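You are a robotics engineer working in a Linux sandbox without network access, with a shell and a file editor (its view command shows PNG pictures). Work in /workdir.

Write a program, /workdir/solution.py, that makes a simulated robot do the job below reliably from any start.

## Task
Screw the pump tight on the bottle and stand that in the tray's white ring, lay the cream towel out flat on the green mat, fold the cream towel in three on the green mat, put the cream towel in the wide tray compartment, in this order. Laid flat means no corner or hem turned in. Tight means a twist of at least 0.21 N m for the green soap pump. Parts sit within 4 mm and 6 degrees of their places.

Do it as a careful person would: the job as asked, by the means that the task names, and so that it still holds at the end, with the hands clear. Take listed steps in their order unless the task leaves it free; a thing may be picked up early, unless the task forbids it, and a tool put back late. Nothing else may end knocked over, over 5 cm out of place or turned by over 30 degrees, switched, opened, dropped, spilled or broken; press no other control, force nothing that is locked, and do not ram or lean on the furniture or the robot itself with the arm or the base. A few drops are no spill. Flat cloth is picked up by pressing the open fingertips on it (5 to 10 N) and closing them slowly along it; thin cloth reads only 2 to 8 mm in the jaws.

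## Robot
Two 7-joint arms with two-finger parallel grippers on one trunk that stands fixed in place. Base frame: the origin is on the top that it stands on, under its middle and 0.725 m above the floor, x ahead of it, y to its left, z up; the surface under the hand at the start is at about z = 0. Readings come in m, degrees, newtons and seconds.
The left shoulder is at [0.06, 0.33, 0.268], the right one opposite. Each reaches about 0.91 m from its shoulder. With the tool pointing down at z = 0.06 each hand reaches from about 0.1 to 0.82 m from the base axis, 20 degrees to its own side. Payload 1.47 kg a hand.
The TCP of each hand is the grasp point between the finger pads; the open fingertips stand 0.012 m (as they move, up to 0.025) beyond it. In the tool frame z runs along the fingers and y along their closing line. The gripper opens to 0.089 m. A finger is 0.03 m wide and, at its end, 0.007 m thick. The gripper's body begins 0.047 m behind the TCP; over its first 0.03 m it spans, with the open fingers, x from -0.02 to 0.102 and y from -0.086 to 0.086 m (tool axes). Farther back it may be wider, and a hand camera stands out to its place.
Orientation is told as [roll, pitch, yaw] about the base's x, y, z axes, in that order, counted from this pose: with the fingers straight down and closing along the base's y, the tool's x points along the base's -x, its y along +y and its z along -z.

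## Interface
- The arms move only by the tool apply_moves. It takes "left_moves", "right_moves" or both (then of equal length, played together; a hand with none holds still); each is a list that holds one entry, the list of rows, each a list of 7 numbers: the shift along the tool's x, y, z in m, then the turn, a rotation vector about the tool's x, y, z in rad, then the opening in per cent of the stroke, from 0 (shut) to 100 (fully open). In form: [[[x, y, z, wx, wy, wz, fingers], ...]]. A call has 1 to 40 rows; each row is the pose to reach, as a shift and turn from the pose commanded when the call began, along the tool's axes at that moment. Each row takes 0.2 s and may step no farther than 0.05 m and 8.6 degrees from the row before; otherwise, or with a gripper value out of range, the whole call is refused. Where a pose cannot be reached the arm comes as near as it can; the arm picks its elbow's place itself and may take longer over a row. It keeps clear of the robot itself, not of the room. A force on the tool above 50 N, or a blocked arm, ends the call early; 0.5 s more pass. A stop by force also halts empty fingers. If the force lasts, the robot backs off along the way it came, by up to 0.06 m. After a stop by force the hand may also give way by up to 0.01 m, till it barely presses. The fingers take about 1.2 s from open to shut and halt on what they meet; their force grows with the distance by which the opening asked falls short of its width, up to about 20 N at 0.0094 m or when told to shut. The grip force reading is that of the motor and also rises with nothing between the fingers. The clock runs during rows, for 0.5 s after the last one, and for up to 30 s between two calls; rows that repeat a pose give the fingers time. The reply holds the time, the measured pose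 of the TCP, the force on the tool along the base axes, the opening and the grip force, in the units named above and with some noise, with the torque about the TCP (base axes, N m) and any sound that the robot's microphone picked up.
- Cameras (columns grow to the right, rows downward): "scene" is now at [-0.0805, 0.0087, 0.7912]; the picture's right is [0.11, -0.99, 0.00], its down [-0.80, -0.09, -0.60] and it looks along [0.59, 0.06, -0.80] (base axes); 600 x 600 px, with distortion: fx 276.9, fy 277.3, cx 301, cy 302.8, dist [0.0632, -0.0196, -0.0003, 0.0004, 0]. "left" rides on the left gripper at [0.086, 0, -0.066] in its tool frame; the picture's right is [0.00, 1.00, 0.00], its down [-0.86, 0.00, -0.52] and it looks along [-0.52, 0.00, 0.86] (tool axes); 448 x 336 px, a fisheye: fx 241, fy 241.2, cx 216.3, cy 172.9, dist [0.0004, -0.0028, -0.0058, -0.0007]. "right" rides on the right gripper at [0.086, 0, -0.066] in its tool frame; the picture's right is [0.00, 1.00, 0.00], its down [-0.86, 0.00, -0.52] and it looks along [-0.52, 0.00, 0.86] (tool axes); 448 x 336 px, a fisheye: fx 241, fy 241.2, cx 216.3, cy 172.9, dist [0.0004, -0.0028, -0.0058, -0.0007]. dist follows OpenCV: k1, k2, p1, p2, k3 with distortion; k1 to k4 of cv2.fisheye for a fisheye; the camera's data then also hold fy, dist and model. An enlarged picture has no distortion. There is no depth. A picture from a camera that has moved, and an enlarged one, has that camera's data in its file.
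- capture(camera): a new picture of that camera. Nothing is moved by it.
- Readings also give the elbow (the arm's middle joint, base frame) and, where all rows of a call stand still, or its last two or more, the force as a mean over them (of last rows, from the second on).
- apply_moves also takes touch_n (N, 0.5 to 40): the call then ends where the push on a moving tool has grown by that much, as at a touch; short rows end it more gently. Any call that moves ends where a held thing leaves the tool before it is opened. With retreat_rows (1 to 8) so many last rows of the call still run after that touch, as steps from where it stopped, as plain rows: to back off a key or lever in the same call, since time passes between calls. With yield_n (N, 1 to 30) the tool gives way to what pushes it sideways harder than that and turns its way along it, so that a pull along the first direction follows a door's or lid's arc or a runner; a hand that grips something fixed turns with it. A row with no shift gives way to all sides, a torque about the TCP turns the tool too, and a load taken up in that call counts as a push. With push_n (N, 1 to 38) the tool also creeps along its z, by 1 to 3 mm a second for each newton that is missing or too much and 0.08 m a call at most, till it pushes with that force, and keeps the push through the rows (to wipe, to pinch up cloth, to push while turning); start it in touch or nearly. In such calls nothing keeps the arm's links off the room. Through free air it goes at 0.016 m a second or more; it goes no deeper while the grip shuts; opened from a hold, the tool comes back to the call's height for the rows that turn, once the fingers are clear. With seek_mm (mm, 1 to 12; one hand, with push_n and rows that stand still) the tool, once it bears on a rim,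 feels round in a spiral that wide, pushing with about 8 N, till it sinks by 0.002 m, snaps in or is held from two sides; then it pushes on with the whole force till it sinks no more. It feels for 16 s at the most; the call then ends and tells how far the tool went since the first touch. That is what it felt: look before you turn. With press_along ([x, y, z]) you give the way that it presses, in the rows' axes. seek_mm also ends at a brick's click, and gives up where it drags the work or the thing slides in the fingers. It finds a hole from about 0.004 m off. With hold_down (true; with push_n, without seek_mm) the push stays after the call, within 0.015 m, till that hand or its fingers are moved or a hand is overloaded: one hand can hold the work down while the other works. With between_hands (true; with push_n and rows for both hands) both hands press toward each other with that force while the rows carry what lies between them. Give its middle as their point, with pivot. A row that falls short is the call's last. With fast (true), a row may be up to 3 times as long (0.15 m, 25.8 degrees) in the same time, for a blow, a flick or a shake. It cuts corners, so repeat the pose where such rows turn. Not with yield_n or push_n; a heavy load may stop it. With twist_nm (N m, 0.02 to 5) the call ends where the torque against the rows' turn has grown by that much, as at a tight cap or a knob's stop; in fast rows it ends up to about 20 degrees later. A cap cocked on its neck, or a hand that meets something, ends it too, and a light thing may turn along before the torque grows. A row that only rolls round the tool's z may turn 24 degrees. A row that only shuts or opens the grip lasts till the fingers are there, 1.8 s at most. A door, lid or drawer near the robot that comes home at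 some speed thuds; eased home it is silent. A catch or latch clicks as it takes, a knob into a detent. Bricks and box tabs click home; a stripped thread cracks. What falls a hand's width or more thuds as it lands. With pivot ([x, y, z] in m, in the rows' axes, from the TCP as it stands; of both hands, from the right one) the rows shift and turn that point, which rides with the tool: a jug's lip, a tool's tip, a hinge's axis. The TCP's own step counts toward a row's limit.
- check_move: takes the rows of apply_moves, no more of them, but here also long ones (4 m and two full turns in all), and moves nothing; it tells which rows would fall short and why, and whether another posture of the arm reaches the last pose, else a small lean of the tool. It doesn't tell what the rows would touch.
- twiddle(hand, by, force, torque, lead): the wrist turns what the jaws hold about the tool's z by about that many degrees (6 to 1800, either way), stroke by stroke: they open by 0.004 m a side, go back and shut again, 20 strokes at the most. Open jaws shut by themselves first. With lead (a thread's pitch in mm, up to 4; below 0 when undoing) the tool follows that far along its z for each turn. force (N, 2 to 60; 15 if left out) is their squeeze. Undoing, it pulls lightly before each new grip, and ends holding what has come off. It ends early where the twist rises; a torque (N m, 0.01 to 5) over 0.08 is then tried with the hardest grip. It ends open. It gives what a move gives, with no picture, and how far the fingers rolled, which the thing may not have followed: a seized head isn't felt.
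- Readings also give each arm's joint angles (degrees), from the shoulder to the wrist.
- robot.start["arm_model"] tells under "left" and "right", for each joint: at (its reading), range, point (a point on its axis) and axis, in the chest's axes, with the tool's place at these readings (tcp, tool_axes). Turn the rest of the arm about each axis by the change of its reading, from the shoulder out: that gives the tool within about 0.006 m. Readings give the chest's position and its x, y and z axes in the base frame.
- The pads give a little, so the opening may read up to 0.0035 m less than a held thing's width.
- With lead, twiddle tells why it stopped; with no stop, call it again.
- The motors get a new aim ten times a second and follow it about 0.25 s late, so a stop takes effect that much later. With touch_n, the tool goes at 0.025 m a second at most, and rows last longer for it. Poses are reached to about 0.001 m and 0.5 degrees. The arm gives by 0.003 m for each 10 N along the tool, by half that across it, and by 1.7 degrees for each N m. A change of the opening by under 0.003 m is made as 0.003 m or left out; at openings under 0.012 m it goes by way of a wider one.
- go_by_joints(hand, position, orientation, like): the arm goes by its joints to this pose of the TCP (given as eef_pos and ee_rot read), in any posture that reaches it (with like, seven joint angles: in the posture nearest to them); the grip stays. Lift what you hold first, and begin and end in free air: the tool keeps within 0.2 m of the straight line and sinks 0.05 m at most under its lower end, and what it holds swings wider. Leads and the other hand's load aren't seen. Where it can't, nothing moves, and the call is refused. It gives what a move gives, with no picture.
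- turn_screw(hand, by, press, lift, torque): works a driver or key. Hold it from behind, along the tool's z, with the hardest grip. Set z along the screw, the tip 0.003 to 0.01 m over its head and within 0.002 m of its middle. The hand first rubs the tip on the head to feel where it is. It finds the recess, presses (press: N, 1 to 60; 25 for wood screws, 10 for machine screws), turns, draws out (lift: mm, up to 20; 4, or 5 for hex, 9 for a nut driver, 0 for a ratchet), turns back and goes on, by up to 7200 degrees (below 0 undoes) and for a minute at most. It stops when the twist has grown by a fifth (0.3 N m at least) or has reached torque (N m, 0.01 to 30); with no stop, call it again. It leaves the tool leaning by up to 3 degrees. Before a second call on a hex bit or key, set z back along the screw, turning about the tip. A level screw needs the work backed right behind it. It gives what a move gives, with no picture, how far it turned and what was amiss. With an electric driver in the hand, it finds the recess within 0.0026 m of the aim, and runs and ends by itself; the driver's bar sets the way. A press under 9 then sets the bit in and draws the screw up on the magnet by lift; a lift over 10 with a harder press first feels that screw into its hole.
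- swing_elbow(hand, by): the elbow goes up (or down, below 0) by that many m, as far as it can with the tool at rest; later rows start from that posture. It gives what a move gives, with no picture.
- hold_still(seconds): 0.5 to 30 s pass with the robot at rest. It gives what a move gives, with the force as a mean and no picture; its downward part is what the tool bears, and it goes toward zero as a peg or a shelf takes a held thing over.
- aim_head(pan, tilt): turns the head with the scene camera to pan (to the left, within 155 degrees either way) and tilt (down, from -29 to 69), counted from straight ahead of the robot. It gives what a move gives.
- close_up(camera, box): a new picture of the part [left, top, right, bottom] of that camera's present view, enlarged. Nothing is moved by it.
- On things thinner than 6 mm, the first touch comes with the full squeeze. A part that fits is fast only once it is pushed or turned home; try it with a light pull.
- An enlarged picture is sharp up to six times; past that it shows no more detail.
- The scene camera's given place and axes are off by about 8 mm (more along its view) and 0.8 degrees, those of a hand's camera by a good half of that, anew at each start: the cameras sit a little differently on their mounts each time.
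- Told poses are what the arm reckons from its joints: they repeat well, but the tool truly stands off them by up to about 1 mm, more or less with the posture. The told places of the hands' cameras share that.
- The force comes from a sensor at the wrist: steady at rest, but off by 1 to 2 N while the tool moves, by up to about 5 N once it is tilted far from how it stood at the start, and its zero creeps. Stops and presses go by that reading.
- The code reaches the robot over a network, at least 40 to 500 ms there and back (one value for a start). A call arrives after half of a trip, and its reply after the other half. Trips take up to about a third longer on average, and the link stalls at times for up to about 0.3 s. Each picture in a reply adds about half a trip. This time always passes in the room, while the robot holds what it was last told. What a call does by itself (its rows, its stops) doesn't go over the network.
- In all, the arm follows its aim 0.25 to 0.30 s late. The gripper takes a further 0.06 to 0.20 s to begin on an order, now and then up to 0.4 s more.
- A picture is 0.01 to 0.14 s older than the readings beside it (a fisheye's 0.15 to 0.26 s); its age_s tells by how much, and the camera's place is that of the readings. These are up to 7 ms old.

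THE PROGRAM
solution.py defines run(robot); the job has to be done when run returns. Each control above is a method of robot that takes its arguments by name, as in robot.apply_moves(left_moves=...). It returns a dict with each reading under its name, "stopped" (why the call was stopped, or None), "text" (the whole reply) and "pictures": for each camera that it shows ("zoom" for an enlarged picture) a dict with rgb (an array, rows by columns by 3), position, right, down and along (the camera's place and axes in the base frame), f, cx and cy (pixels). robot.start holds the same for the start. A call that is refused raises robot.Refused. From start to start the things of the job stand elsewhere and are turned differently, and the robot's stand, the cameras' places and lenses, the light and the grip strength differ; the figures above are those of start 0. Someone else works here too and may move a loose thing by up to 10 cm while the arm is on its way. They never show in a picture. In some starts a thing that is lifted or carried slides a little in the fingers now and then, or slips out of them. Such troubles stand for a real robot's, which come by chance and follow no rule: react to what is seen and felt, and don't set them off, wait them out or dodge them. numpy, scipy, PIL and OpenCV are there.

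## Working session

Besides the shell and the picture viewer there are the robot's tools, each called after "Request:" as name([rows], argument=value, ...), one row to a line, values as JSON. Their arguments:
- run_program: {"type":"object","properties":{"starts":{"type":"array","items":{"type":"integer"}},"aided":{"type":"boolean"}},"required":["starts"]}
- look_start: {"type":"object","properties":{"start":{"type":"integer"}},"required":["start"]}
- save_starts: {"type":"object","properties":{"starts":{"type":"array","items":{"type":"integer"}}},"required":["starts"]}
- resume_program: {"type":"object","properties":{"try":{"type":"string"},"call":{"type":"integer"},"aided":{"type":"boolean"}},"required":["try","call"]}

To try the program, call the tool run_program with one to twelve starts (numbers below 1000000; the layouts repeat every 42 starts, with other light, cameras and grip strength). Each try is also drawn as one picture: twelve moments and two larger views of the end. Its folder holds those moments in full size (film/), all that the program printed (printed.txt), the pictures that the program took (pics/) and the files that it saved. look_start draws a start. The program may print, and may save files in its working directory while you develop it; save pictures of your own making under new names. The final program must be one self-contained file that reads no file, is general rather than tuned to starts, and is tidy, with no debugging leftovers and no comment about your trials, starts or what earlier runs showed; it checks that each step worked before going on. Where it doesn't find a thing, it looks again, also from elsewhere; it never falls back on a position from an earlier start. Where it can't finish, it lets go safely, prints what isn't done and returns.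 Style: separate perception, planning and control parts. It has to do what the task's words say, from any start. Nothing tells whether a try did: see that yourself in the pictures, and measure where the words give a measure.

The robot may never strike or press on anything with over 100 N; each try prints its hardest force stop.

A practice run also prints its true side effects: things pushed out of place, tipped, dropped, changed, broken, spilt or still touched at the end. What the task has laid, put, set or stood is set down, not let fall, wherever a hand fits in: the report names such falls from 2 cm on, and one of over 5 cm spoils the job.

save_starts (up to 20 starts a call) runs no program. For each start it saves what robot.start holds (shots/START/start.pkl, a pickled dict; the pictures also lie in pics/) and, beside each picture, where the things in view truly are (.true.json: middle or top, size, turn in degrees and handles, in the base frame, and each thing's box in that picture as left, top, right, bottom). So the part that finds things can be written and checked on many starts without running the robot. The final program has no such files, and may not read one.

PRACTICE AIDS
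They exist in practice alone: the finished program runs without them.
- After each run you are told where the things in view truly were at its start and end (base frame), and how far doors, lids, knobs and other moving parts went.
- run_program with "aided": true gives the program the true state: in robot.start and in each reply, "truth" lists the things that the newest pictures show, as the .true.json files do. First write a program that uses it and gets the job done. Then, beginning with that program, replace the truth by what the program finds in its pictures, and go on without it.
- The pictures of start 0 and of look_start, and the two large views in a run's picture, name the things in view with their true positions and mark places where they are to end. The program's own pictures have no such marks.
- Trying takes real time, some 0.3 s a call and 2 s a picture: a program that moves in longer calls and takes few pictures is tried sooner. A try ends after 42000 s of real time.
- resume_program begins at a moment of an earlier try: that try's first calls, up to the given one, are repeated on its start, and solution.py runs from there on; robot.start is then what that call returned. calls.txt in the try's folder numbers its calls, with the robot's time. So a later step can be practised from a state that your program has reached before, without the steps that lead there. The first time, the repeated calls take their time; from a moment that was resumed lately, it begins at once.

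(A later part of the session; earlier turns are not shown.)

```bash
cd /workdir; cat src/30_arm.py src/35_plan.py src/37_cloth_plan.py
```

```text
# ---------------------------------------------------------------- planning: the arms

# Balls that cover the right arm: (link, x, y, z, radius), from the shoulder with all joints at zero.
ARM_BALLS = np.array([
    (0, 0, 0, -0.235, 0.060), (0, 0, 0, -0.160, 0.052), (1, 0, 0, -0.080, 0.052), (1, 0, 0, 0.000, 0.058),
    (2, 0, 0.085, 0.000, 0.055), (2, 0, 0.080, 0.105, 0.052), (2, 0, 0, 0.130, 0.055), (2, 0, 0, 0.210, 0.050),
    (3, 0.045, 0, 0.285, 0.062), (4, 0.050, -0.085, 0.293, 0.052), (4, -0.010, -0.075, 0.385, 0.050),
    (4, -0.025, 0, 0.420, 0.050), (4, -0.025, 0, 0.490, 0.046), (5, -0.025, -0.050, 0.555, 0.042),
    (5, -0.025, -0.055, 0.635, 0.044), (6, -0.025, 0.010, 0.635, 0.048), (6, -0.101, 0, 0.635, 0.048),
    (6, -0.101, 0, 0.705, 0.044)])
# Balls that cover a gripper and its camera: (x, y, z, radius) in the tool frame.
HAND_BALLS = np.array([
    (0, 0, -0.125, 0.040), (0, 0, -0.075, 0.030), (0.048, 0, -0.095, 0.022), (0.084, 0, -0.073, 0.024),
    (0, 0.050, -0.062, 0.022), (0, -0.050, -0.062, 0.022), (0, 0.025, -0.020, 0.017), (0, -0.025, -0.020, 0.017)])
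BALL_RADII = np.r_[ARM_BALLS[:, 4], HAND_BALLS[:, 3]]
KEPT_RADII = BALL_RADII + 0.017 * (np.arange(len(BALL_RADII)) < 4)          # as the other arm has to keep off them
FIRST_HAND_BALL = len(ARM_BALLS)
FIRST_WRIST_BALL = FIRST_HAND_BALL - 4
FIRST_ELBOW_BALL = 8
# The head's pole with its bracket: (x, y, z, radius).
POLE_BALLS = np.array([(0, 0, 0.03, 0.045), (0, 0, 0.09, 0.04), (0.04, 0, 0.125, 0.026)]
                      + [(-0.01 - 0.17 * z, 0, z, 0.028) for z in np.arange(0.18, 0.7, 0.05)]
                      + [(-0.13, 0, 0.78, 0.09)])
READY_POSTURE = np.radians([0, -32, 0, 118, 0, 94, 0])
REST_POSTURE = np.radians([0, -32, 0, 100, 0, 40, 0])


def ball_gaps(a, radii_a, b, radii_b):
    """Smallest gap between two sets of balls; the leading axes are batches."""
    distance = np.linalg.norm(a[..., :, None, :] - b[..., None, :, :], axis=-1)
    return (distance - radii_a[:, None] - radii_b[None, :]).min(axis=(-1, -2))


class Arm:
    """Kinematics of one arm. Every method works on a batch of joint vectors."""

    def __init__(self, start, hand):
        model = start["arm_model"][hand]
        chest, origin = np.array(start["chest axes"]).T, np.array(start["chest position"])
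        self.hand = hand
        self.limits = np.radians(model["range"])
        self.balls_at_zero = np.zeros((len(ARM_BALLS), 3))
        self._describe(np.array(model["point"]) @ chest.T + origin, np.array(model["axis"]) @ chest.T,
                       chest @ model["tcp"] + origin, chest @ np.array(model["tool_axes"]).T)
        tcp, axes, points, directions, _ = self.forward(-np.radians([model["at"]]))
        self._describe(points[0], directions[0], tcp[0], axes[0])
        self.shoulder = self.points[0]
        self.balls_at_zero = self.shoulder + ARM_BALLS[:, 1:4] * [1, -SIDE[hand], 1]

    def _describe(self, points, directions, tcp, axes):
        self.points, self.directions, self.tcp = points, unit(directions), tcp
        self.axes = Rotation.from_matrix(axes).as_matrix()
        self.cross = np.array([np.cross(np.eye(3), d) for d in self.directions])

    def forward(self, q):
        """TCP, tool axes, joint points, joint axes and the frames of the links."""
        rotation, shift = np.tile(np.eye(3), (len(q), 1, 1)), np.zeros((len(q), 3))
        points, directions, frames = [], [], []
        for i, k in enumerate(self.cross):
            frames.append((rotation, shift))
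            points.append(rotation @ self.points[i] + shift)
            directions.append(rotation @ self.directions[i])
            angle = q[:, i, None, None]
            rotation = rotation @ (np.eye(3) + np.sin(angle) * k + (1 - np.cos(angle)) * (k @ k))
            shift = points[-1] - rotation @ self.points[i]
        return rotation @ self.tcp + shift, rotation @ self.axes, np.stack(points, 1), np.stack(directions, 1), frames

    def balls(self, q):
        tcp, axes, _, _, frames = self.forward(q)
        arm = [frames[int(link)][0] @ centre + frames[int(link)][1]
               for link, centre in zip(ARM_BALLS[:, 0], self.balls_at_zero)]
        hand = tcp[:, None] + HAND_BALLS[:, :3] @ axes.transpose(0, 2, 1)
        return np.concatenate([np.stack(arm, 1), hand], 1)

    def solve(self, q, position, axes, rounds):
        """Least joint motion from q towards a pose; gives the joints and the miss that is left."""
        for _ in range(rounds):
            tcp, now, points, directions, _ = self.forward(q)
            spin = Rotation.from_matrix(axes @ now.transpose(0, 2, 1)).as_rotvec()
            error = np.concatenate([position - tcp, 0.25 * spin], 1)
            jacobian = np.concatenate([np.cross(directions, tcp[:, None] - points), 0.25 * directions], 2)
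            gram = jacobian.transpose(0, 2, 1) @ jacobian + 2e-4 * np.eye(6)
            change = (jacobian @ np.linalg.solve(gram, error[..., None]))[..., 0]
            q = q + change / np.maximum(1.0, np.abs(change).max(1, keepdims=True) / 0.5)
        return q, np.linalg.norm(error, axis=1)

    def postures(self, positions, axes):
        """Postures with the elbow swung variously for each pose, and the pose that each belongs to."""
        swings = np.radians([-100, -70, -40, -15, 15, 40, 70, 100])
        owner = np.repeat(np.arange(len(positions)), len(swings))
        swing = np.tile(swings, len(positions))
        positions, axes = positions[owner], axes[owner]
        wrist = positions - 0.2 * axes[:, :, 2] - self.shoulder
        sense = self.directions[0, 2]
        azimuth = np.arctan2(wrist[:, 1], wrist[:, 0])
        roll = np.arctan2(axes[:, 1, 0], axes[:, 0, 0]) - azimuth
        far = np.clip((np.linalg.norm(wrist[:, :2], axis=1) - 0.3) / 0.35, 0, 1)
        q = np.stack([sense * (azimuth + swing * (1 - 0.7 * far)), -0.6 + 1.2 * far, -sense * swing * 0.8,
                      2.3 - 1.5 * far, 0 * far, 1.3 + 0 * far, -sense * wrap(roll, 2 * np.pi)], 1)
        q, miss = self.solve(q, positions, axes, 24)
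        q = wrap(q, 2 * np.pi)
        good = (miss < 1e-3) & (self.room_in_joints(q) > 0.03) & (np.abs(q[:, 4]) < 2.6)
        return q[good], owner[good]

    def room_in_joints(self, q):
        room = np.minimum(q - self.limits[:, 0], self.limits[:, 1] - q)
        return np.minimum(room.min(1), q[:, 3] - 0.12)

    def clearance(self, balls):
        """Smallest gap of the arm to itself, the pole and the table."""
        radii, elbow, wrist, hand = BALL_RADII, FIRST_ELBOW_BALL, FIRST_WRIST_BALL, FIRST_HAND_BALL
        gaps = [ball_gaps(balls[:, wrist:], radii[wrist:], balls[:, :elbow], radii[:elbow]),
                ball_gaps(balls[:, hand:], radii[hand:], balls[:, elbow:wrist + 2], radii[elbow:wrist + 2]) + 0.01,
                ball_gaps(balls[:, 4:], radii[4:], POLE_BALLS[:, :3], POLE_BALLS[:, 3]),
                (balls[:, 4:hand, 2] - radii[4:hand]).min(1) - 0.01,
                (balls[:, hand:-2, 2] - radii[hand:-2]).min(1) + 0.005]
        return np.min(gaps, axis=0)


# ---------------------------------------------------------------- planning: motions

class Room:
    """Where the arms may go: low over the known work area only, and clear of the things in it."""

    SAFE_HEIGHT = 0.36
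    LOW_HEIGHT = 0.05

    def __init__(self):
        self.mat = self.tray = None
        self.things = {}

    def floor(self, point):
        """The point on the tray's floor or on the table that lies under a point."""
        return at_height(point, TRAY_FLOOR if self.tray.distance(point) < 0 else 0.0)

    def gap(self, balls, ignore=()):
        centres, radii = balls[:, 4:], BALL_RADII[4:]
        x, y, z = centres[..., 0], centres[..., 1], centres[..., 2] - radii
        within = np.minimum(0.62 - np.abs(y) - radii, 0.95 - x - radii)
        low = np.minimum(np.minimum(0.43 - x - radii, x - radii + 0.17), z - self.LOW_HEIGHT)
        if self.mat is not None:
            off = self.mat.distance(centres)
            low = np.maximum(low, np.maximum(0.06 - off, np.minimum(0.11 - off - radii, z - self.LOW_HEIGHT)))
        if self.tray is not None:
            near = 0.33 - self.tray.distance(centres) - radii
            low = np.maximum(low, near)
            if abs(self.tray.centre[1]) > 0.25:
                within = np.where(y * self.tray.centre[1] > 0, np.maximum(within, near), within)
        gaps = [within.min(1), np.maximum(low, z - self.SAFE_HEIGHT).min(1)]
        if self.tray is not None:
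            gaps.append(np.maximum(self.tray.distance(centres) - radii, z - 0.015)[:, :-2].min(1))
        for name, thing in self.things.items():
            if name not in ignore:
                gaps.append(ball_gaps(centres, radii, thing[:, :3], thing[:, 3]))
        return np.min(gaps, axis=0)


class Plan:
    """One chosen way through a script: its number, its poses and the joints along them; `stops` ties these together."""

    def __init__(self, index, poses, joints, merit, counts):
        self.index, self.poses, self.joints, self.merit = index, poses, joints, merit
        self.stops = np.cumsum([0] + counts)


class Planner:
    """Chooses among scripts (lists of tool poses) by rehearsing them on the model of the arms."""

    def __init__(self, start, room):
        self.arms = {hand: Arm(start, hand) for hand in HANDS}
        self.room = room

    @staticmethod
    def _counts(*script_sets):
        return [max(steps_between(s[i], s[i + 1], 0.07, 16.0) for scripts in script_sets for s in scripts)
                for i in range(len(script_sets[0][0]) - 1)]

    def _rehearse(self, hand, scripts, counts, now, from_here, costs, ignore, other):
        """Feasible runs of the scripts, best first: script numbers, joints, balls and merits."""
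        arm = self.arms[hand]
        paths = [s[:1] + [pose for a, b, n in zip(s, s[1:], counts) for pose in interpolate(a, b, n)] for s in scripts]
        positions = np.array([[pose[0] for pose in path] for path in paths])
        axes = np.array([[pose[1] for pose in path] for path in paths])
        if from_here:
            q, owner = np.tile(now, (len(scripts), 1)), np.arange(len(scripts))
        else:
            q, owner = arm.postures(positions[:, 0], axes[:, 0])
        other_balls = None if other is None else self.arms[OTHER[hand]].balls(other[None])[0]
        joints, balls = np.zeros((len(q), 0, 7)), np.zeros((len(q), 0, len(BALL_RADII), 3))
        ease = np.tile([1.0, 1.0], (len(q), 1))
        for k in range(positions.shape[1]):
            if not len(q):
                break
            q, miss = arm.solve(q, positions[owner, k], axes[owner, k], 4 if k else 8)
            b = arm.balls(q)
            gap = np.minimum(arm.clearance(b), self.room.gap(b, ignore))
            if other_balls is not None:
                gap = np.minimum(gap, ball_gaps(b, BALL_RADII, other_balls, KEPT_RADII))
            if k or not from_here:
                ease = np.minimum(ease, np.stack([gap, arm.room_in_joints(q)], 1))
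            keep = (miss < 0.004) & (ease[:, 0] > 0) & (ease[:, 1] > 0.01)
            joints, balls = np.concatenate([joints, q[:, None]], 1)[keep], np.concatenate([balls, b[:, None]], 1)[keep]
            q, owner, ease = q[keep], owner[keep], ease[keep]
        if not len(q):
            return owner, joints, balls, np.zeros(0)
        merit = (40 * np.minimum(ease[:, 0], 0.035) + 3 * np.minimum(ease[:, 1], 0.35)
                 + 4 * np.minimum(balls[:, :, FIRST_ELBOW_BALL, 2].min(1), 0.52)
                 - 0.12 * np.linalg.norm(joints[:, 0] - now, axis=1) - np.asarray(costs)[owner])
        order = np.argsort(-merit)
        return owner[order], joints[order], balls[order], merit[order]

    def one(self, hand, scripts, now, costs=None, from_here=False, ignore=()):
        """Plans for one hand, best first, while the other arm stays where it is."""
        costs = np.zeros(len(scripts)) if costs is None else costs
        counts = self._counts(scripts)
        owner, joints, _, merit = self._rehearse(hand, scripts, counts, now[hand], from_here, costs, ignore, now[OTHER[hand]])
        return [Plan(int(i), scripts[i], q, m, counts) for i, q, m in zip(owner, joints, merit)]

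    def both(self, scripts, now, costs=None, from_here=(), ignore=()):
        """The best pair of plans for both hands moving together, or None."""
        counts = self._counts(*scripts.values())
        runs = {}
        for hand in HANDS:
            cost = np.zeros(len(scripts[hand])) if costs is None else costs[hand]
            run = self._rehearse(hand, scripts[hand], counts, now[hand], hand in from_here, cost, ignore, None)
            if not len(run[0]):
                return None
            spread = np.argsort([np.sum(run[0][:i] == script) for i, script in enumerate(run[0])], kind="stable")
            runs[hand] = [part[spread[:36]] for part in run]
        left, right = runs["left"], runs["right"]
        first = FIRST_ELBOW_BALL
        outer = slice(first, None)
        gaps = np.array([ball_gaps(b[None, :, outer], BALL_RADII[outer], right[2][:, :, outer], BALL_RADII[outer]).min(1)
                         for b in left[2]])
        for hand, shape in (("left", (-1, 1)), ("right", (1, -1))):
            base = runs[OTHER[hand]][2][0, 0, :first]
            gaps = np.minimum(gaps, ball_gaps(runs[hand][2], BALL_RADII, base, BALL_RADII[:first]).min(1).reshape(shape))
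        merit = np.where(gaps > 0, left[3][:, None] + right[3][None, :] + 60 * np.minimum(gaps, 0.04), -np.inf)
        best = np.unravel_index(np.argmax(merit), merit.shape)
        if not np.isfinite(merit[best]):
            return None
        return {hand: Plan(int(runs[hand][0][i]), scripts[hand][runs[hand][0][i]], runs[hand][1][i], merit[best], counts)
                for hand, i in zip(HANDS, best)}

    def swing_gap(self, hand, start, goal, other, ignore=()):
        """Smallest gap on the way when all joints go evenly from one posture to another."""
        arm = self.arms[hand]
        balls = arm.balls(np.linspace(start, goal, 24)[1:-1])
        other_balls = self.arms[OTHER[hand]].balls(other[None])[0]
        return min(arm.clearance(balls).min(), self.room.gap(balls, ignore).min(),
                   ball_gaps(balls, BALL_RADII, other_balls, BALL_RADII).min())

    def route(self, hand, goal, now, ignore=(), detour=False):
        """Postures that lead to the goal posture: straight if that is clear, else by a higher way, else none."""
        arm, start, other = self.arms[hand], now[hand], now[OTHER[hand]]
        if not detour and self.swing_gap(hand, start, goal, other, ignore) > 0.012:
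            return [goal]
        ends = np.array([start, goal])
        tcp, axes = arm.forward(ends)[:2]
        raised, _ = arm.solve(ends, np.column_stack([tcp[:, :2], np.maximum(tcp[:, 2] + 0.05, 0.36)]), axes, 12)
        raised = np.where(arm.room_in_joints(raised)[:, None] > 0, raised, ends)
        rests = [np.r_[READY_POSTURE[:6], roll] for roll in (0.0, np.clip(start[6], -2, 2), np.clip(goal[6], -2, 2))]
        routes = [] if detour else [[], [raised[0]], [raised[1]], [raised[0], raised[1]]]
        routes += [[rest] for rest in rests] + [[raised[0], rest, raised[1]] for rest in rests]
        gaps = np.array([min(self.swing_gap(hand, a, b, other, ignore) for a, b in zip([start] + stops, stops + [goal]))
                         for stops in routes])
        best = np.argmax(np.minimum(gaps, 0.015) - 0.001 * np.array([len(stops) for stops in routes]))
        return routes[best] + [goal] if gaps[best] > min(0.0, self.swing_gap(hand, start, start, other, ignore)) - 0.003 else []

    def legs(self, hand, start, goal):
        """Postures on the even way from one to another, so many that the tool goes fairly straight between them."""
        for count in range(1, 6):
            way = self.arms[hand].forward(np.linspace(start, goal, 8 * count + 1))[0]
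            parts = [way[8 * k:8 * k + 9] for k in range(count)]
            if all(np.linalg.norm(part - np.linspace(part[0], part[-1], 9), axis=1).max() < 0.16
                   and part[:, 2].min() > part[[0, -1], 2].min() - 0.035 for part in parts):
                break
        return np.linspace(start, goal, count + 1)[1:]

    def reachable(self, hand, plans, now):
        """The best of the plans to whose beginning there is a route, or None."""
        return next((plan for plan in plans[:1] + plans[1:24:4] if self.route(hand, plan.joints[0], now)), None)


# ---------------------------------------------------------------- planning: the towel

PINCH_HEIGHT = 0.02
FINGER_REACH = 0.025            # of the shut fingers beyond the TCP
HOVER_HEIGHT = 0.12
LAY_HEIGHT = 0.034
HANG_HEIGHT = 0.52
# Ways of pinching a corner: how far in from its tip, the fingers' turn against the line that halves it, their opening.
WIDE_PINCH = (0.025, 0, 0.071)
SMALL_PINCH = (0.02, 0, 0.045)
TIP_PINCH = (0.014, 90, 0.05)


def choose_site(room):
    """Where the flat towel fits best: on the mat, off the tray and the pole, its length across the robot."""
    ticks = np.linspace(-0.5, 0.5, 17)
    rim = np.array([(a, b) for a in ticks for b in ticks if 0.5 in (abs(a), abs(b))]) * TOWEL_SIZE
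    u, v = np.meshgrid(np.arange(-0.15, 0.151, 0.005), np.arange(-0.15, 0.151, 0.005))
    centres = room.mat.world(u.ravel(), v.ravel())
    choices = []
    for yaw in 90 + wrap(room.mat.yaw, 90) + np.array([0, -5, 5, -10, 10]):
        shape = Box([0, 0], yaw, TOWEL_SIZE)
        outline = centres[:, None] + shape.world(rim[:, 0], rim[:, 1])
        margins = [(-room.mat.distance(outline).max(1), 1.0, 0.02), (room.tray.distance(outline).min(1) - 0.005, 2.0, 0.02),
                   (shape.distance(-centres) - 0.05, 2.0, 0.02)]
        merit = -sum(weight * np.maximum(wish - margin, 0) ** 2 for margin, weight, wish in margins)
        merit -= 0.004 * np.sum((centres[:, :2] - [0.4, 0.0]) ** 2, axis=1) + 2e-6 * abs(yaw - 90)
        choices.append((merit.max(), Box(centres[merit.argmax()], yaw, TOWEL_SIZE)))
    return max(choices, key=lambda choice: choice[0])[1]


class Pinch:
    """A way of pinching the cloth at a point; `outlet` is the bearing in which the cloth leaves the fingers."""

    def __init__(self, point, outlet, twist, lean, opening, cost):
        self.point, self.outlet, self.twist, self.lean, self.opening, self.cost = point, outlet, twist, lean, opening, cost
        self.axes = tool(outlet + twist, lean)

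    def pose(self, height):
        tip = at_height(self.point, self.point[2] + height - PINCH_HEIGHT + 0.015 * abs(np.sin(np.radians(self.lean))))
        return tip - self.axes[:, 2] * PINCH_HEIGHT, self.axes

    def approach(self):
        return [self.pose(HOVER_HEIGHT), self.pose(PINCH_HEIGHT)]

    def held(self, position, outlet, lean=(0.0, 0.0)):
        """The pose that holds the cloth at a position with its outlet turned to a bearing."""
        return position, tool(outlet + self.twist, *lean)


class Way:
    """A script that begins with a pinch."""

    def __init__(self, pinch, poses, cost):
        self.pinch, self.poses, self.cost = pinch, pinch.approach() + poses, pinch.cost + cost


def fingers_clear(room, point, yaw, opening):
    """Whether the open fingertips can land at a point without meeting the tray's walls or the pole."""
    tips = Box(point, yaw, [0.034, opening + 0.03])
    spots = tips.world(*np.meshgrid(np.linspace(-0.5, 0.5, 3) * tips.size[0], np.linspace(-0.5, 0.5, 7) * tips.size[1]))
    gaps = room.tray.distance(spots)
    return (gaps.min() > 0.004 or gaps.max() < -0.012) and np.linalg.norm(spots[..., :2], axis=-1).min() > 0.055


def corner_pinches(room, corner, style, count=2, leaning=(0, 25, -25)):
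    """The better ways of pinching a corner."""
    (least, twist, opening), places = style, []
    for more, extra in itertools.product((0.0, 0.01, 0.025, 0.045, 0.075), (0, -20, 20, -45, 45, 90)):
        point = corner.point + heading(corner.inward) * (least + more)
        if fingers_clear(room, point, corner.inward + twist + extra, opening):
            places.append((60 * more + abs(extra) / 30, room.floor(point), twist + extra))
    return [Pinch(point, corner.inward, twist + flip, lean, opening, cost + abs(lean) / 20)
            for cost, point, twist in sorted(places, key=lambda place: place[0])[:count]
            for flip in (0, 180) for lean in leaning]


def leans(hand, point):
    """Leans (angle, bearing) worth trying at a point: outwards for reach, inwards near the arm's own foot."""
    offset = point - [0.06, 0.33 * SIDE[hand], 0.07]
    if np.linalg.norm(offset[:2]) < 0.32 and np.linalg.norm(offset) < 0.45:
        return [(0, 0), (25, 180), (45, 180)]
    if np.linalg.norm(offset) > 0.55:
        return [(0, 0), (25, bearing(offset)), (50, bearing(offset))]
    return [(0, 0)] * 3


def trail_ways(site, hand, pinches):
    """Lifting the towel by one point and drawing it down again, so that its lowest corner lies out on the mat."""
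    aside = site.along * SIDE[hand]
    tail, outlet = site.centre - aside * 0.07, bearing(-aside)
    points = [tail + UP * HANG_HEIGHT, tail + aside * 0.08 + UP * 0.44, tail + aside * 0.25 + UP * 0.31,
              tail + aside * 0.27 + UP * 0.2, tail + aside * 0.27 + UP * 0.06]
    return [Way(pinch, [pinch.pose(0.2)] + [pinch.held(point, outlet + slack, leans(hand, point)[k]) for point in points],
                abs(slack) / 120 + 0.1 * k) for pinch in pinches for slack in (0, -60, 60, -120, 120) for k in range(3)]


def lay_ways(site, hand, pinches, span, drop, sense):
    """Holding the towel up by two points `span` apart and laying it down, drawn along `sense` times x."""
    aside, onward = site.along * SIDE[hand], -site.across * sense
    end = site.centre + aside * span / 2 + onward * (drop / 2 - 0.014)
    start = end - onward * (drop + 0.02)
    outlet = bearing(-aside - onward * (0.9 if drop > 0.22 else 0.3))
    middle = site.centre + aside * 0.15 + UP * (drop + 0.09)
    points = [middle, middle + aside * (span / 2 - 0.15), start + UP * (drop + 0.04), start + onward * 0.07 + UP * (drop - 0.02),
              end - onward * 0.04 + UP * (LAY_HEIGHT + 0.012), end + UP * LAY_HEIGHT]
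    return [Way(pinch, [pinch.pose(0.07)] + [pinch.held(point, outlet + slack, leans(hand, point)[k]) for point in points],
                abs(slack) / 40 + 0.2 * k) for pinch in pinches for slack in (0, -30, 30, -70, 70) for k in range(3)]


def fold_ways(pinches, out, reach):
    """Turning a flap over: its edge lies towards `out`, and the pinched point goes `reach` the other way."""
    ways = []
    for pinch, tip_over in itertools.product(pinches, (70, 50, 30, 0)):
        poses = []
        for angle in (25, 60, 90, 120, 155, 180):
            share, rise = (1 - np.cos(np.radians(angle))) / 2, np.sin(np.radians(angle)) * 0.36 * reach
            axes = turn(np.cross(out, UP), tip_over * angle / 180) @ pinch.axes
            tips = pinch.point - out * reach * share + UP * (rise + 0.004 + angle / 180 * (0.009 + tip_over / 7000))
            poses.append((tips - axes[:, 2] * FINGER_REACH, axes))
        ways.append(Way(pinch, poses + [(poses[-1][0] - axes[:, 2] * 0.05 + UP * 0.03, axes)], (70 - tip_over) / 35))
    return ways


def smoothing_strokes(outline):
    """Lists of strokes (from, by, bearing of the fingers, opening) that draw the outline out to the towel's full size."""
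    tips, choices = outline.tips(outline.rectangle()), []
    for a, b in (tips[:2], tips[2:]):
        full = Box((a.point + b.point) / 2, bearing(b.point - a.point), TOWEL_SIZE)
        bow = np.median(full.local(outline.section(a.index, b.index))[:, 1])
        full = Box(full.world(0, TOWEL_SIZE[1] / 2 + bow / 2), full.yaw, TOWEL_SIZE)
        strokes = [(tip.point + heading(tip.inward) * 0.02, corner - tip.point, tip.inward, 0.015)
                   for tip, corner in zip(outline.tips(full), full.corners()) if (tip.point - corner) @ heading(tip.inward) > 0.006]
        for u, v, normal in [(u, side, side * full.across) for u in (-0.4, 0, 0.4) for side in (1, -1)] + [(s, 0, s * full.along) for s in (1, -1)]:
            offsets = outline.points - full.world(*np.array([u, v]) * TOWEL_SIZE / 2)
            lack = -(offsets[np.abs(np.cross(offsets, normal)[:, 2]) < 0.015] @ normal).max(initial=-0.1)
            if 0.006 < lack < 0.1:
                strokes.append((full.world(*np.array([u, v]) * TOWEL_SIZE / 2) - normal * (lack + 0.016), normal * lack, bearing(normal), 0.06))
        choices.append((np.mean(np.minimum(np.abs(full.distance(outline.points)), 0.01)), strokes))
    return [sorted(strokes, key=lambda stroke: -np.linalg.norm(stroke[1])) for _, strokes in sorted(choices, key=lambda c: c[0])]


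def stroke_ways(room, start, shift, yaw, opening):
    """Pressing on the cloth and drawing it along."""
    ways = []
    for twist, lean in itertools.product(range(0, 360, 30), (0, 25, -25, 45, -45)):
        if all(fingers_clear(room, point, yaw + twist, opening) for point in (start, start + shift)):
            skew = abs(wrap(twist, 180))
            press = Pinch(start, yaw, twist, lean, opening if skew < 20 else 0.015, skew / 60 + abs(lean) / 25)
            ways.append(Way(press, [(press.pose(height)[0] + shift, press.axes) for height in (PINCH_HEIGHT, 0.08)], 0.0))
    return ways


def compartment(tray):
    return Box(tray.world(*COMPARTMENT_IN_TRAY), tray.yaw + 90, COMPARTMENT_SIZE[::-1])


def stow_ways(room, packet, style):
    """Taking the folded towel by one end, carrying it to the tray and drawing it down into the compartment."""
    (inset, twist, opening), place, ways = style, compartment(room.tray), []
    drop = packet.size[0] - inset
    for end, flip, lean in itertools.product((1, -1), (0, 180), (0, 25, -25)):
        point, outlet = packet.world(end * (packet.size[0] / 2 - inset), 0), bearing(-end * packet.along)
        if not fingers_clear(room, point, outlet + twist, opening):
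            continue
        pinch = Pinch(point, outlet, twist + flip, lean, opening, abs(lean) / 20)
        top = packet.world(-end * 0.06, 0, drop + 0.09)
        for sense, tilt in itertools.product((1, -1), (0, 25, -25, 45)):
            onward = place.along * sense
            last = place.centre + onward * (packet.size[0] / 2 - inset) + UP * (TRAY_FLOOR + LAY_HEIGHT + 0.006)
            first = at_height(last - onward * (drop + 0.012), TRAY_FLOOR + drop + 0.035)
            points = [first + UP * 0.05, first, first + onward * 0.06 - UP * 0.05, last - onward * 0.035 + UP * 0.018, last, last + UP * 0.1]
            axes = tool(bearing(-onward) + pinch.twist, tilt, bearing(-onward))
            ways.append(Way(pinch, [pinch.pose(0.05), (top, pinch.axes)] + [(p, axes) for p in points], abs(tilt - 10) / 50))
    return ways
```

```bash
cd /workdir; cat src/40_rig.py src/45_eyes.py
```

```text
# ---------------------------------------------------------------- control

def percent(opening):
    return float(np.clip(100 * opening / STROKE, 0, 100))


def tip_reach(opening):
    """How far the fingertips stand beyond the TCP."""
    return float(np.interp(opening, [0, 0.03, 0.058, 0.08, 0.089], [0.025, 0.0245, 0.0215, 0.0160, 0.012]))


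class Rig:
    """The robot, commanded in the base frame."""

    def __init__(self, robot, planner):
        self.robot, self.planner = robot, planner
        self.reply = robot.start
        self.grip = {hand: 100.0 if self.gap(hand) > 0.02 else 0.0 for hand in HANDS}

    def pose(self, hand):
        return np.array(self.reply[hand + "_eef_pos"]), axes_from_reading(self.reply[hand + "_ee_rot"])

    def gap(self, hand):
        return self.reply[hand + "_finger_gap"]

    def holds(self, hand):
        return self.grip[hand] == 0 and self.gap(hand) > 0.0015

    def force(self, hand):
        return np.array(self.reply[hand + "_force"])

    def torque(self, hand):
        return np.array(self.reply[hand + "_wrist_torque"])

    def joints(self):
        return {hand: np.radians(self.reply[hand + "_joint angles"]) for hand in HANDS}

    def stopped(self):
        return self.reply["stopped"] or ""

    def lost_hold(self):
        return "left the tool" in self.stopped()

    def fell_short(self):
        return "out of reach" in self.reply["text"]

    def aim_head(self, pan, tilt):
        self.reply = self.robot.aim_head(pan=pan, tilt=tilt)

    def wait(self, seconds):
        self.reply = self.robot.hold_still(seconds=seconds)

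    def send(self, rows, **options):
        """Plays rows that are given in the tool frames; False if the call ended early."""
        self.reply = self.robot.apply_moves(**{hand + "_moves": [r] for hand, r in rows.items()}, **options)
        for hand, r in rows.items():
            self.grip[hand] = r[-1][6]
        return not (self.stopped() or self.fell_short())

    def _rows(self, hand, poses, grip):
        origin, axes = self.pose(hand)
        return [[*map(float, axes.T @ (p - origin)), *map(float, Rotation.from_matrix(axes.T @ r).as_rotvec()), grip]
                for p, r in poses]

    def follow(self, scripts, step=0.04, step_angle=7.5, grips=None, rest=0, **options):
        """Takes each hand through its list of poses, together; False if they didn't get through."""
        ways = {hand: [self.pose(hand)] + list(poses) for hand, poses in scripts.items()}
        counts = [max(steps_between(way[i], way[i + 1], step, step_angle) for way in ways.values())
                  for i in range(len(next(iter(scripts.values()))))]
        tracks = {hand: [pose for a, b, n in zip(way, way[1:], counts) for pose in interpolate(a, b, n)] + way[-1:] * rest
                  for hand, way in ways.items()}
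        grips = {**self.grip, **(grips or {})}
        for first in range(0, sum(counts) + rest, 40):
            if not self.send({hand: self._rows(hand, track[first:first + 40], grips[hand])
                              for hand, track in tracks.items()}, **options):
                return False
        return True

    def move(self, hand, *poses, grip=None, **options):
        return self.follow({hand: poses}, grips=None if grip is None else {hand: grip}, **options)

    def carry(self, hand, *poses, **options):
        """Moves a hand that must get through, and must keep what it holds."""
        if not self.move(hand, *poses, **options):
            raise Mishap(self.stopped() or "a pose was out of reach")

    def shift(self, hand, offset, **options):
        position, axes = self.pose(hand)
        return self.move(hand, (position + offset, axes), **options)

    def set_fingers(self, hands, *grips, **options):
        """Opens or shuts through the given openings (per cent) with the tools at rest."""
        return self.send({hand: [[0.0] * 6 + [float(g)] for g in grips] for hand in hands}, **options)

    def in_reach(self, scripts):
        """Whether the robot itself expects to get through these poses."""
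        rows = {hand + "_moves": [self._rows(hand, poses, self.grip[hand])] for hand, poses in scripts.items()}
        try:
            return "fall short" not in self.robot.check_move(**rows)["text"]
        except self.robot.Refused:
            return True

    def _swing(self, hand, posture):
        for q in self.planner.legs(hand, self.joints()[hand], posture):
            tcp, axes = self.planner.arms[hand].forward(q[None])[:2]
            try:
                self.reply = self.robot.go_by_joints(hand=hand, position=tcp[0].tolist(), like=np.degrees(q).tolist(),
                                                     orientation=reading_from_axes(axes[0]).tolist())
            except self.robot.Refused:
                return False
            if self.stopped():
                raise Mishap(self.stopped())
        return True

    def swing_to(self, hand, posture, ignore=()):
        """Goes by the joints to a posture, in free air."""
        if np.abs(posture - self.joints()[hand]).max() < 0.02:
            return True
        for detour in (False, True):
            route = self.planner.route(hand, posture, self.joints(), ignore, detour)
            if not route or all(self._swing(hand, q) for q in route):
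                return bool(route)
        return False

    def begin(self, hand, plans, ignore=(), check=True):
        """Brings the hand to the first pose of the best plan that it can go through with, and gives that plan."""
        for plan in plans[:1] + plans[1:24:4]:
            if self.swing_to(hand, plan.joints[0], ignore):
                if not check or len(plan.poses) == 1 or self.in_reach({hand: plan.poses[1:]}):
                    return plan
        raise Mishap(f"the {hand} arm finds no way")

    def rest(self, hand):
        return self.swing_to(hand, REST_POSTURE)

    def settle(self, hand):
        """Lets the hand stand for as long as its camera lags."""
        self.set_fingers([hand], self.grip[hand])

    def set_down(self, hand, lowest=0.02):
        """Lowers what a hand holds until it meets something, lets go and lifts the hand."""
        if self.holds(hand):
            position, axes = self.pose(hand)
            self.move(hand, (at_height(position, lowest), axes), step=0.003, touch_n=2.5)
        self.set_fingers([hand], 50, 100)
        position, axes = self.pose(hand)
        if position[2] < 0.2:
            back = position - axes[:, 2] * 0.06
            self.move(hand, (back, axes), (at_height(back, max(back[2], 0.22)), axes), step=0.03)


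class Eyes:
    """Takes pictures, moving a hand's camera where that is needed, and hands them to the perception."""

    def __init__(self, rig):
        self.rig, self.planner, self.room = rig, rig.planner, rig.planner.room
        self.errors = {camera: np.zeros(6) for camera in MOUNT_ERROR}
        self.whole = {camera: (self._place(camera), Picture(data)) for camera, data in rig.reply["pictures"].items()}
        self.casts = {camera: colour_cast([picture]) for camera, (_, picture) in self.whole.items()}
        self.glare = {camera: 20 * np.mean(picture.rgb.min(-1) > 245) for camera, (_, picture) in self.whole.items()}

    def _place(self, camera):
        return self.rig.pose(camera) if camera in HANDS else (np.zeros(3), np.eye(3))

    def _camera(self, camera):
        """The camera's last whole picture, as if it were taken from where the camera is now."""
        (then, then_axes), picture = self.whole[camera]
        now, axes = self._place(camera)
        return picture.carried(axes @ then_axes.T, now - axes @ then_axes.T @ then)

    def _capture(self, camera):
        picture = Picture(self.rig.robot.capture(camera=camera)["pictures"][camera], self.casts[camera])
        self.whole[camera] = self._place(camera), picture
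        return picture

    def picture(self, camera, around=None, radius=None):
        """A picture from the calibrated camera; with `around`, enlarged on a ball of that radius about that point."""
        view = self._camera(camera)
        if around is None:
            return corrected(self._capture(camera), view.axes, self.errors[camera])
        height, width = view.rgb.shape[:2]
        half = min(view.f * np.arctan(radius / np.linalg.norm(around - view.position)), height / 2)
        u, v = np.clip(view.project(around), half, np.array([width, height]) - half)
        box = [int(round(edge)) for edge in (u - half, v - half, u + half, v + half)]
        data = self.rig.robot.close_up(camera=camera, box=box)["pictures"]["zoom"]
        return corrected(Picture(data, self.casts[camera]), view.axes, self.errors[camera])

    def visit(self, hand, target, distance, yaws=range(0, 360, 30), slants=(0, 15, 30, 45)):
        """Brings a hand's camera to look at a target; False if the arm finds no such view."""
        views = list(itertools.product(yaws, slants, (1.0, 1.2)))
        scripts = [[viewpoint(target, yaw, distance * more, 90 - slant)] for yaw, slant, more in views]
        costs = [slant / 15 + 3 * (more - 1) for _, slant, more in views]
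        try:
            self.rig.begin(hand, self.planner.one(hand, scripts, self.rig.joints(), costs))
        except Mishap:
            return False
        self.rig.settle(hand)
        return True

    def survey(self):
        """Finds the mat and the tray, and calibrates all cameras on the mat's edges."""
        rig, room = self.rig, self.room
        shots = [(camera, picture.axes, Picture(picture.data, self.casts[camera])) for camera, (_, picture) in self.whole.items()]

        def shoot(camera):
            picture = self._capture(camera)
            shots.append((camera, picture.axes, picture))
        for hand in HANDS:
            rig.swing_to(hand, READY_POSTURE)
            shoot(hand)
            rig.rest(hand)
        shoot("scene")
        for pan in (None, 0, 45, -45):
            if pan is not None:
                rig.aim_head(pan, 55)
                shoot("scene")
            pictures = [shot[2] for shot in shots]
            mat, mat_seen = find_rectangle(pictures, MAT_SIZE, 0.0, MAT, [TABLE])
            tray, tray_seen = find_rectangle(pictures, TRAY_SIZE, 0.012, TRAY, [MAT, TABLE])
            if mat_seen > 0.3 and tray_seen > 0.6:
                break
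        else:
            raise Failure("the mat or the tray is not in sight")
        room.mat, room.tray = mat, tray
        room.things["survey"] = np.array([[*tray.centre[:2], 0.0, 0.24]])
        target = at_height(mat.centre, 0.0) + [max(0.0, 0.25 - mat.centre[0]), 0, 0]
        for hand in HANDS:
            for yaw in (90, 180, 270):
                if self.visit(hand, target, 0.42, (yaw - 15, yaw, yaw + 15)):
                    shoot(hand)
            rig.rest(hand)
        del room.things["survey"]
        self.casts = {camera: colour_cast([p for c, _, p in shots if c == camera]) for camera in MOUNT_ERROR}
        shots = [(camera, mount, Picture(picture.data, self.casts[camera])) for camera, mount, picture in shots]
        room.mat, self.errors = calibrate(shots, mat)
        self.overviews = [corrected(picture, mount, self.errors[camera]) for camera, mount, picture in shots]
        room.tray = refine_tray(self.overviews, tray)

    def search(self, name, spots, examine):
        """Looks down on each spot in turn, with either hand, until examine(hand, spot) finds the thing."""
        for distance, spot in itertools.product((0.36, 0.46), spots):
            for hand in sorted(HANDS, key=lambda h: self.glare[h] - self.rig.holds(h) - SIDE[h] * (spot[1] - 0.03)):
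                self.rig.rest(OTHER[hand])
                if self.visit(hand, spot, distance):
                    found = examine(hand, self.room.floor(spot))
                    if found is not None:
                        return found
        raise Failure(f"the {name} is nowhere to be seen")

    def ring_near(self, hand, spot, reach):
        spot = at_height(spot, TRAY_FLOOR)
        ring, plain = find_circles(self.picture(hand, spot, reach + 0.04), spot, reach, [RING_CIRCLE])
        return ring if plain > 0.4 else None

    def neck_near(self, hand, foot, circles=NECK_CIRCLES, least=0.35):
        """The foot of the open bottle, seen from close above."""
        foot = self.room.floor(foot)
        foot, plain = find_circles(self.picture(hand, foot + UP * NECK_HEIGHT, 0.04), foot, 0.018, circles)
        return foot if plain > least else None

    def bottle_near(self, hand, spot):
        foot, plain = find_circles(self.picture(hand, spot, 0.19), spot, 0.17, BOTTLE_CIRCLES)
        if plain < 0.1 or not self.visit(hand, foot + UP * NECK_HEIGHT, 0.22):
            return None
        first, facing = self.neck_near(hand, foot), bearing(-self.rig.pose(hand)[1][:, 0])
        if first is None or not self.visit(hand, first + UP * NECK_HEIGHT, 0.22, facing + np.array([180, 150, 210]), (0, 15)):
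            return first
        second = self.neck_near(hand, first)
        return None if second is None else (first + second) / 2

    def pump_near(self, hand, spot, with_bottle):
        for green in green_spots(self.picture(hand), spot, 0.3)[:3]:
            pump = PumpView(self.picture(hand, green, 0.07)).find(green, self.room.floor(green)[2], with_bottle)
            if pump.match > 0.65:
                return pump
        return None

    def pump_view(self, hand, pump):
        return PumpView(self.picture(hand, pump.collar + pump.stem * 0.016, 0.042))

    def hidden(self, picture, camera):
        """Tells which points the robot's own parts hide from a camera."""
        joints = self.rig.joints()
        parts = [POLE_BALLS + [0, 0, 0, 0.012], [[0.06, 0.33 * side, 0.0, 0.08] for side in (1, -1)], [[0, 0, 0.0, 0.052]]]
        parts += [np.column_stack([self.planner.arms[hand].balls(joints[hand][None])[0], BALL_RADII + 0.008])
                  for hand in HANDS if hand != camera]
        balls = np.vstack(parts)
        balls = balls[np.linalg.norm(balls[:, :3] - picture.position, axis=1) > 0.15]
        return lambda points: behind_balls(picture.position, points, balls)

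    def towel(self, camera="scene", around=None, radius=0.36):
        """The towel's outline; by default all of the mat is looked at."""
        around = self.room.mat.centre if around is None else at_height(around, 0.0)
        picture = self.picture(camera, around, radius) if camera == "scene" else self.picture(camera)
        return Outline(picture, around, radius, self.hidden(picture, camera))
```

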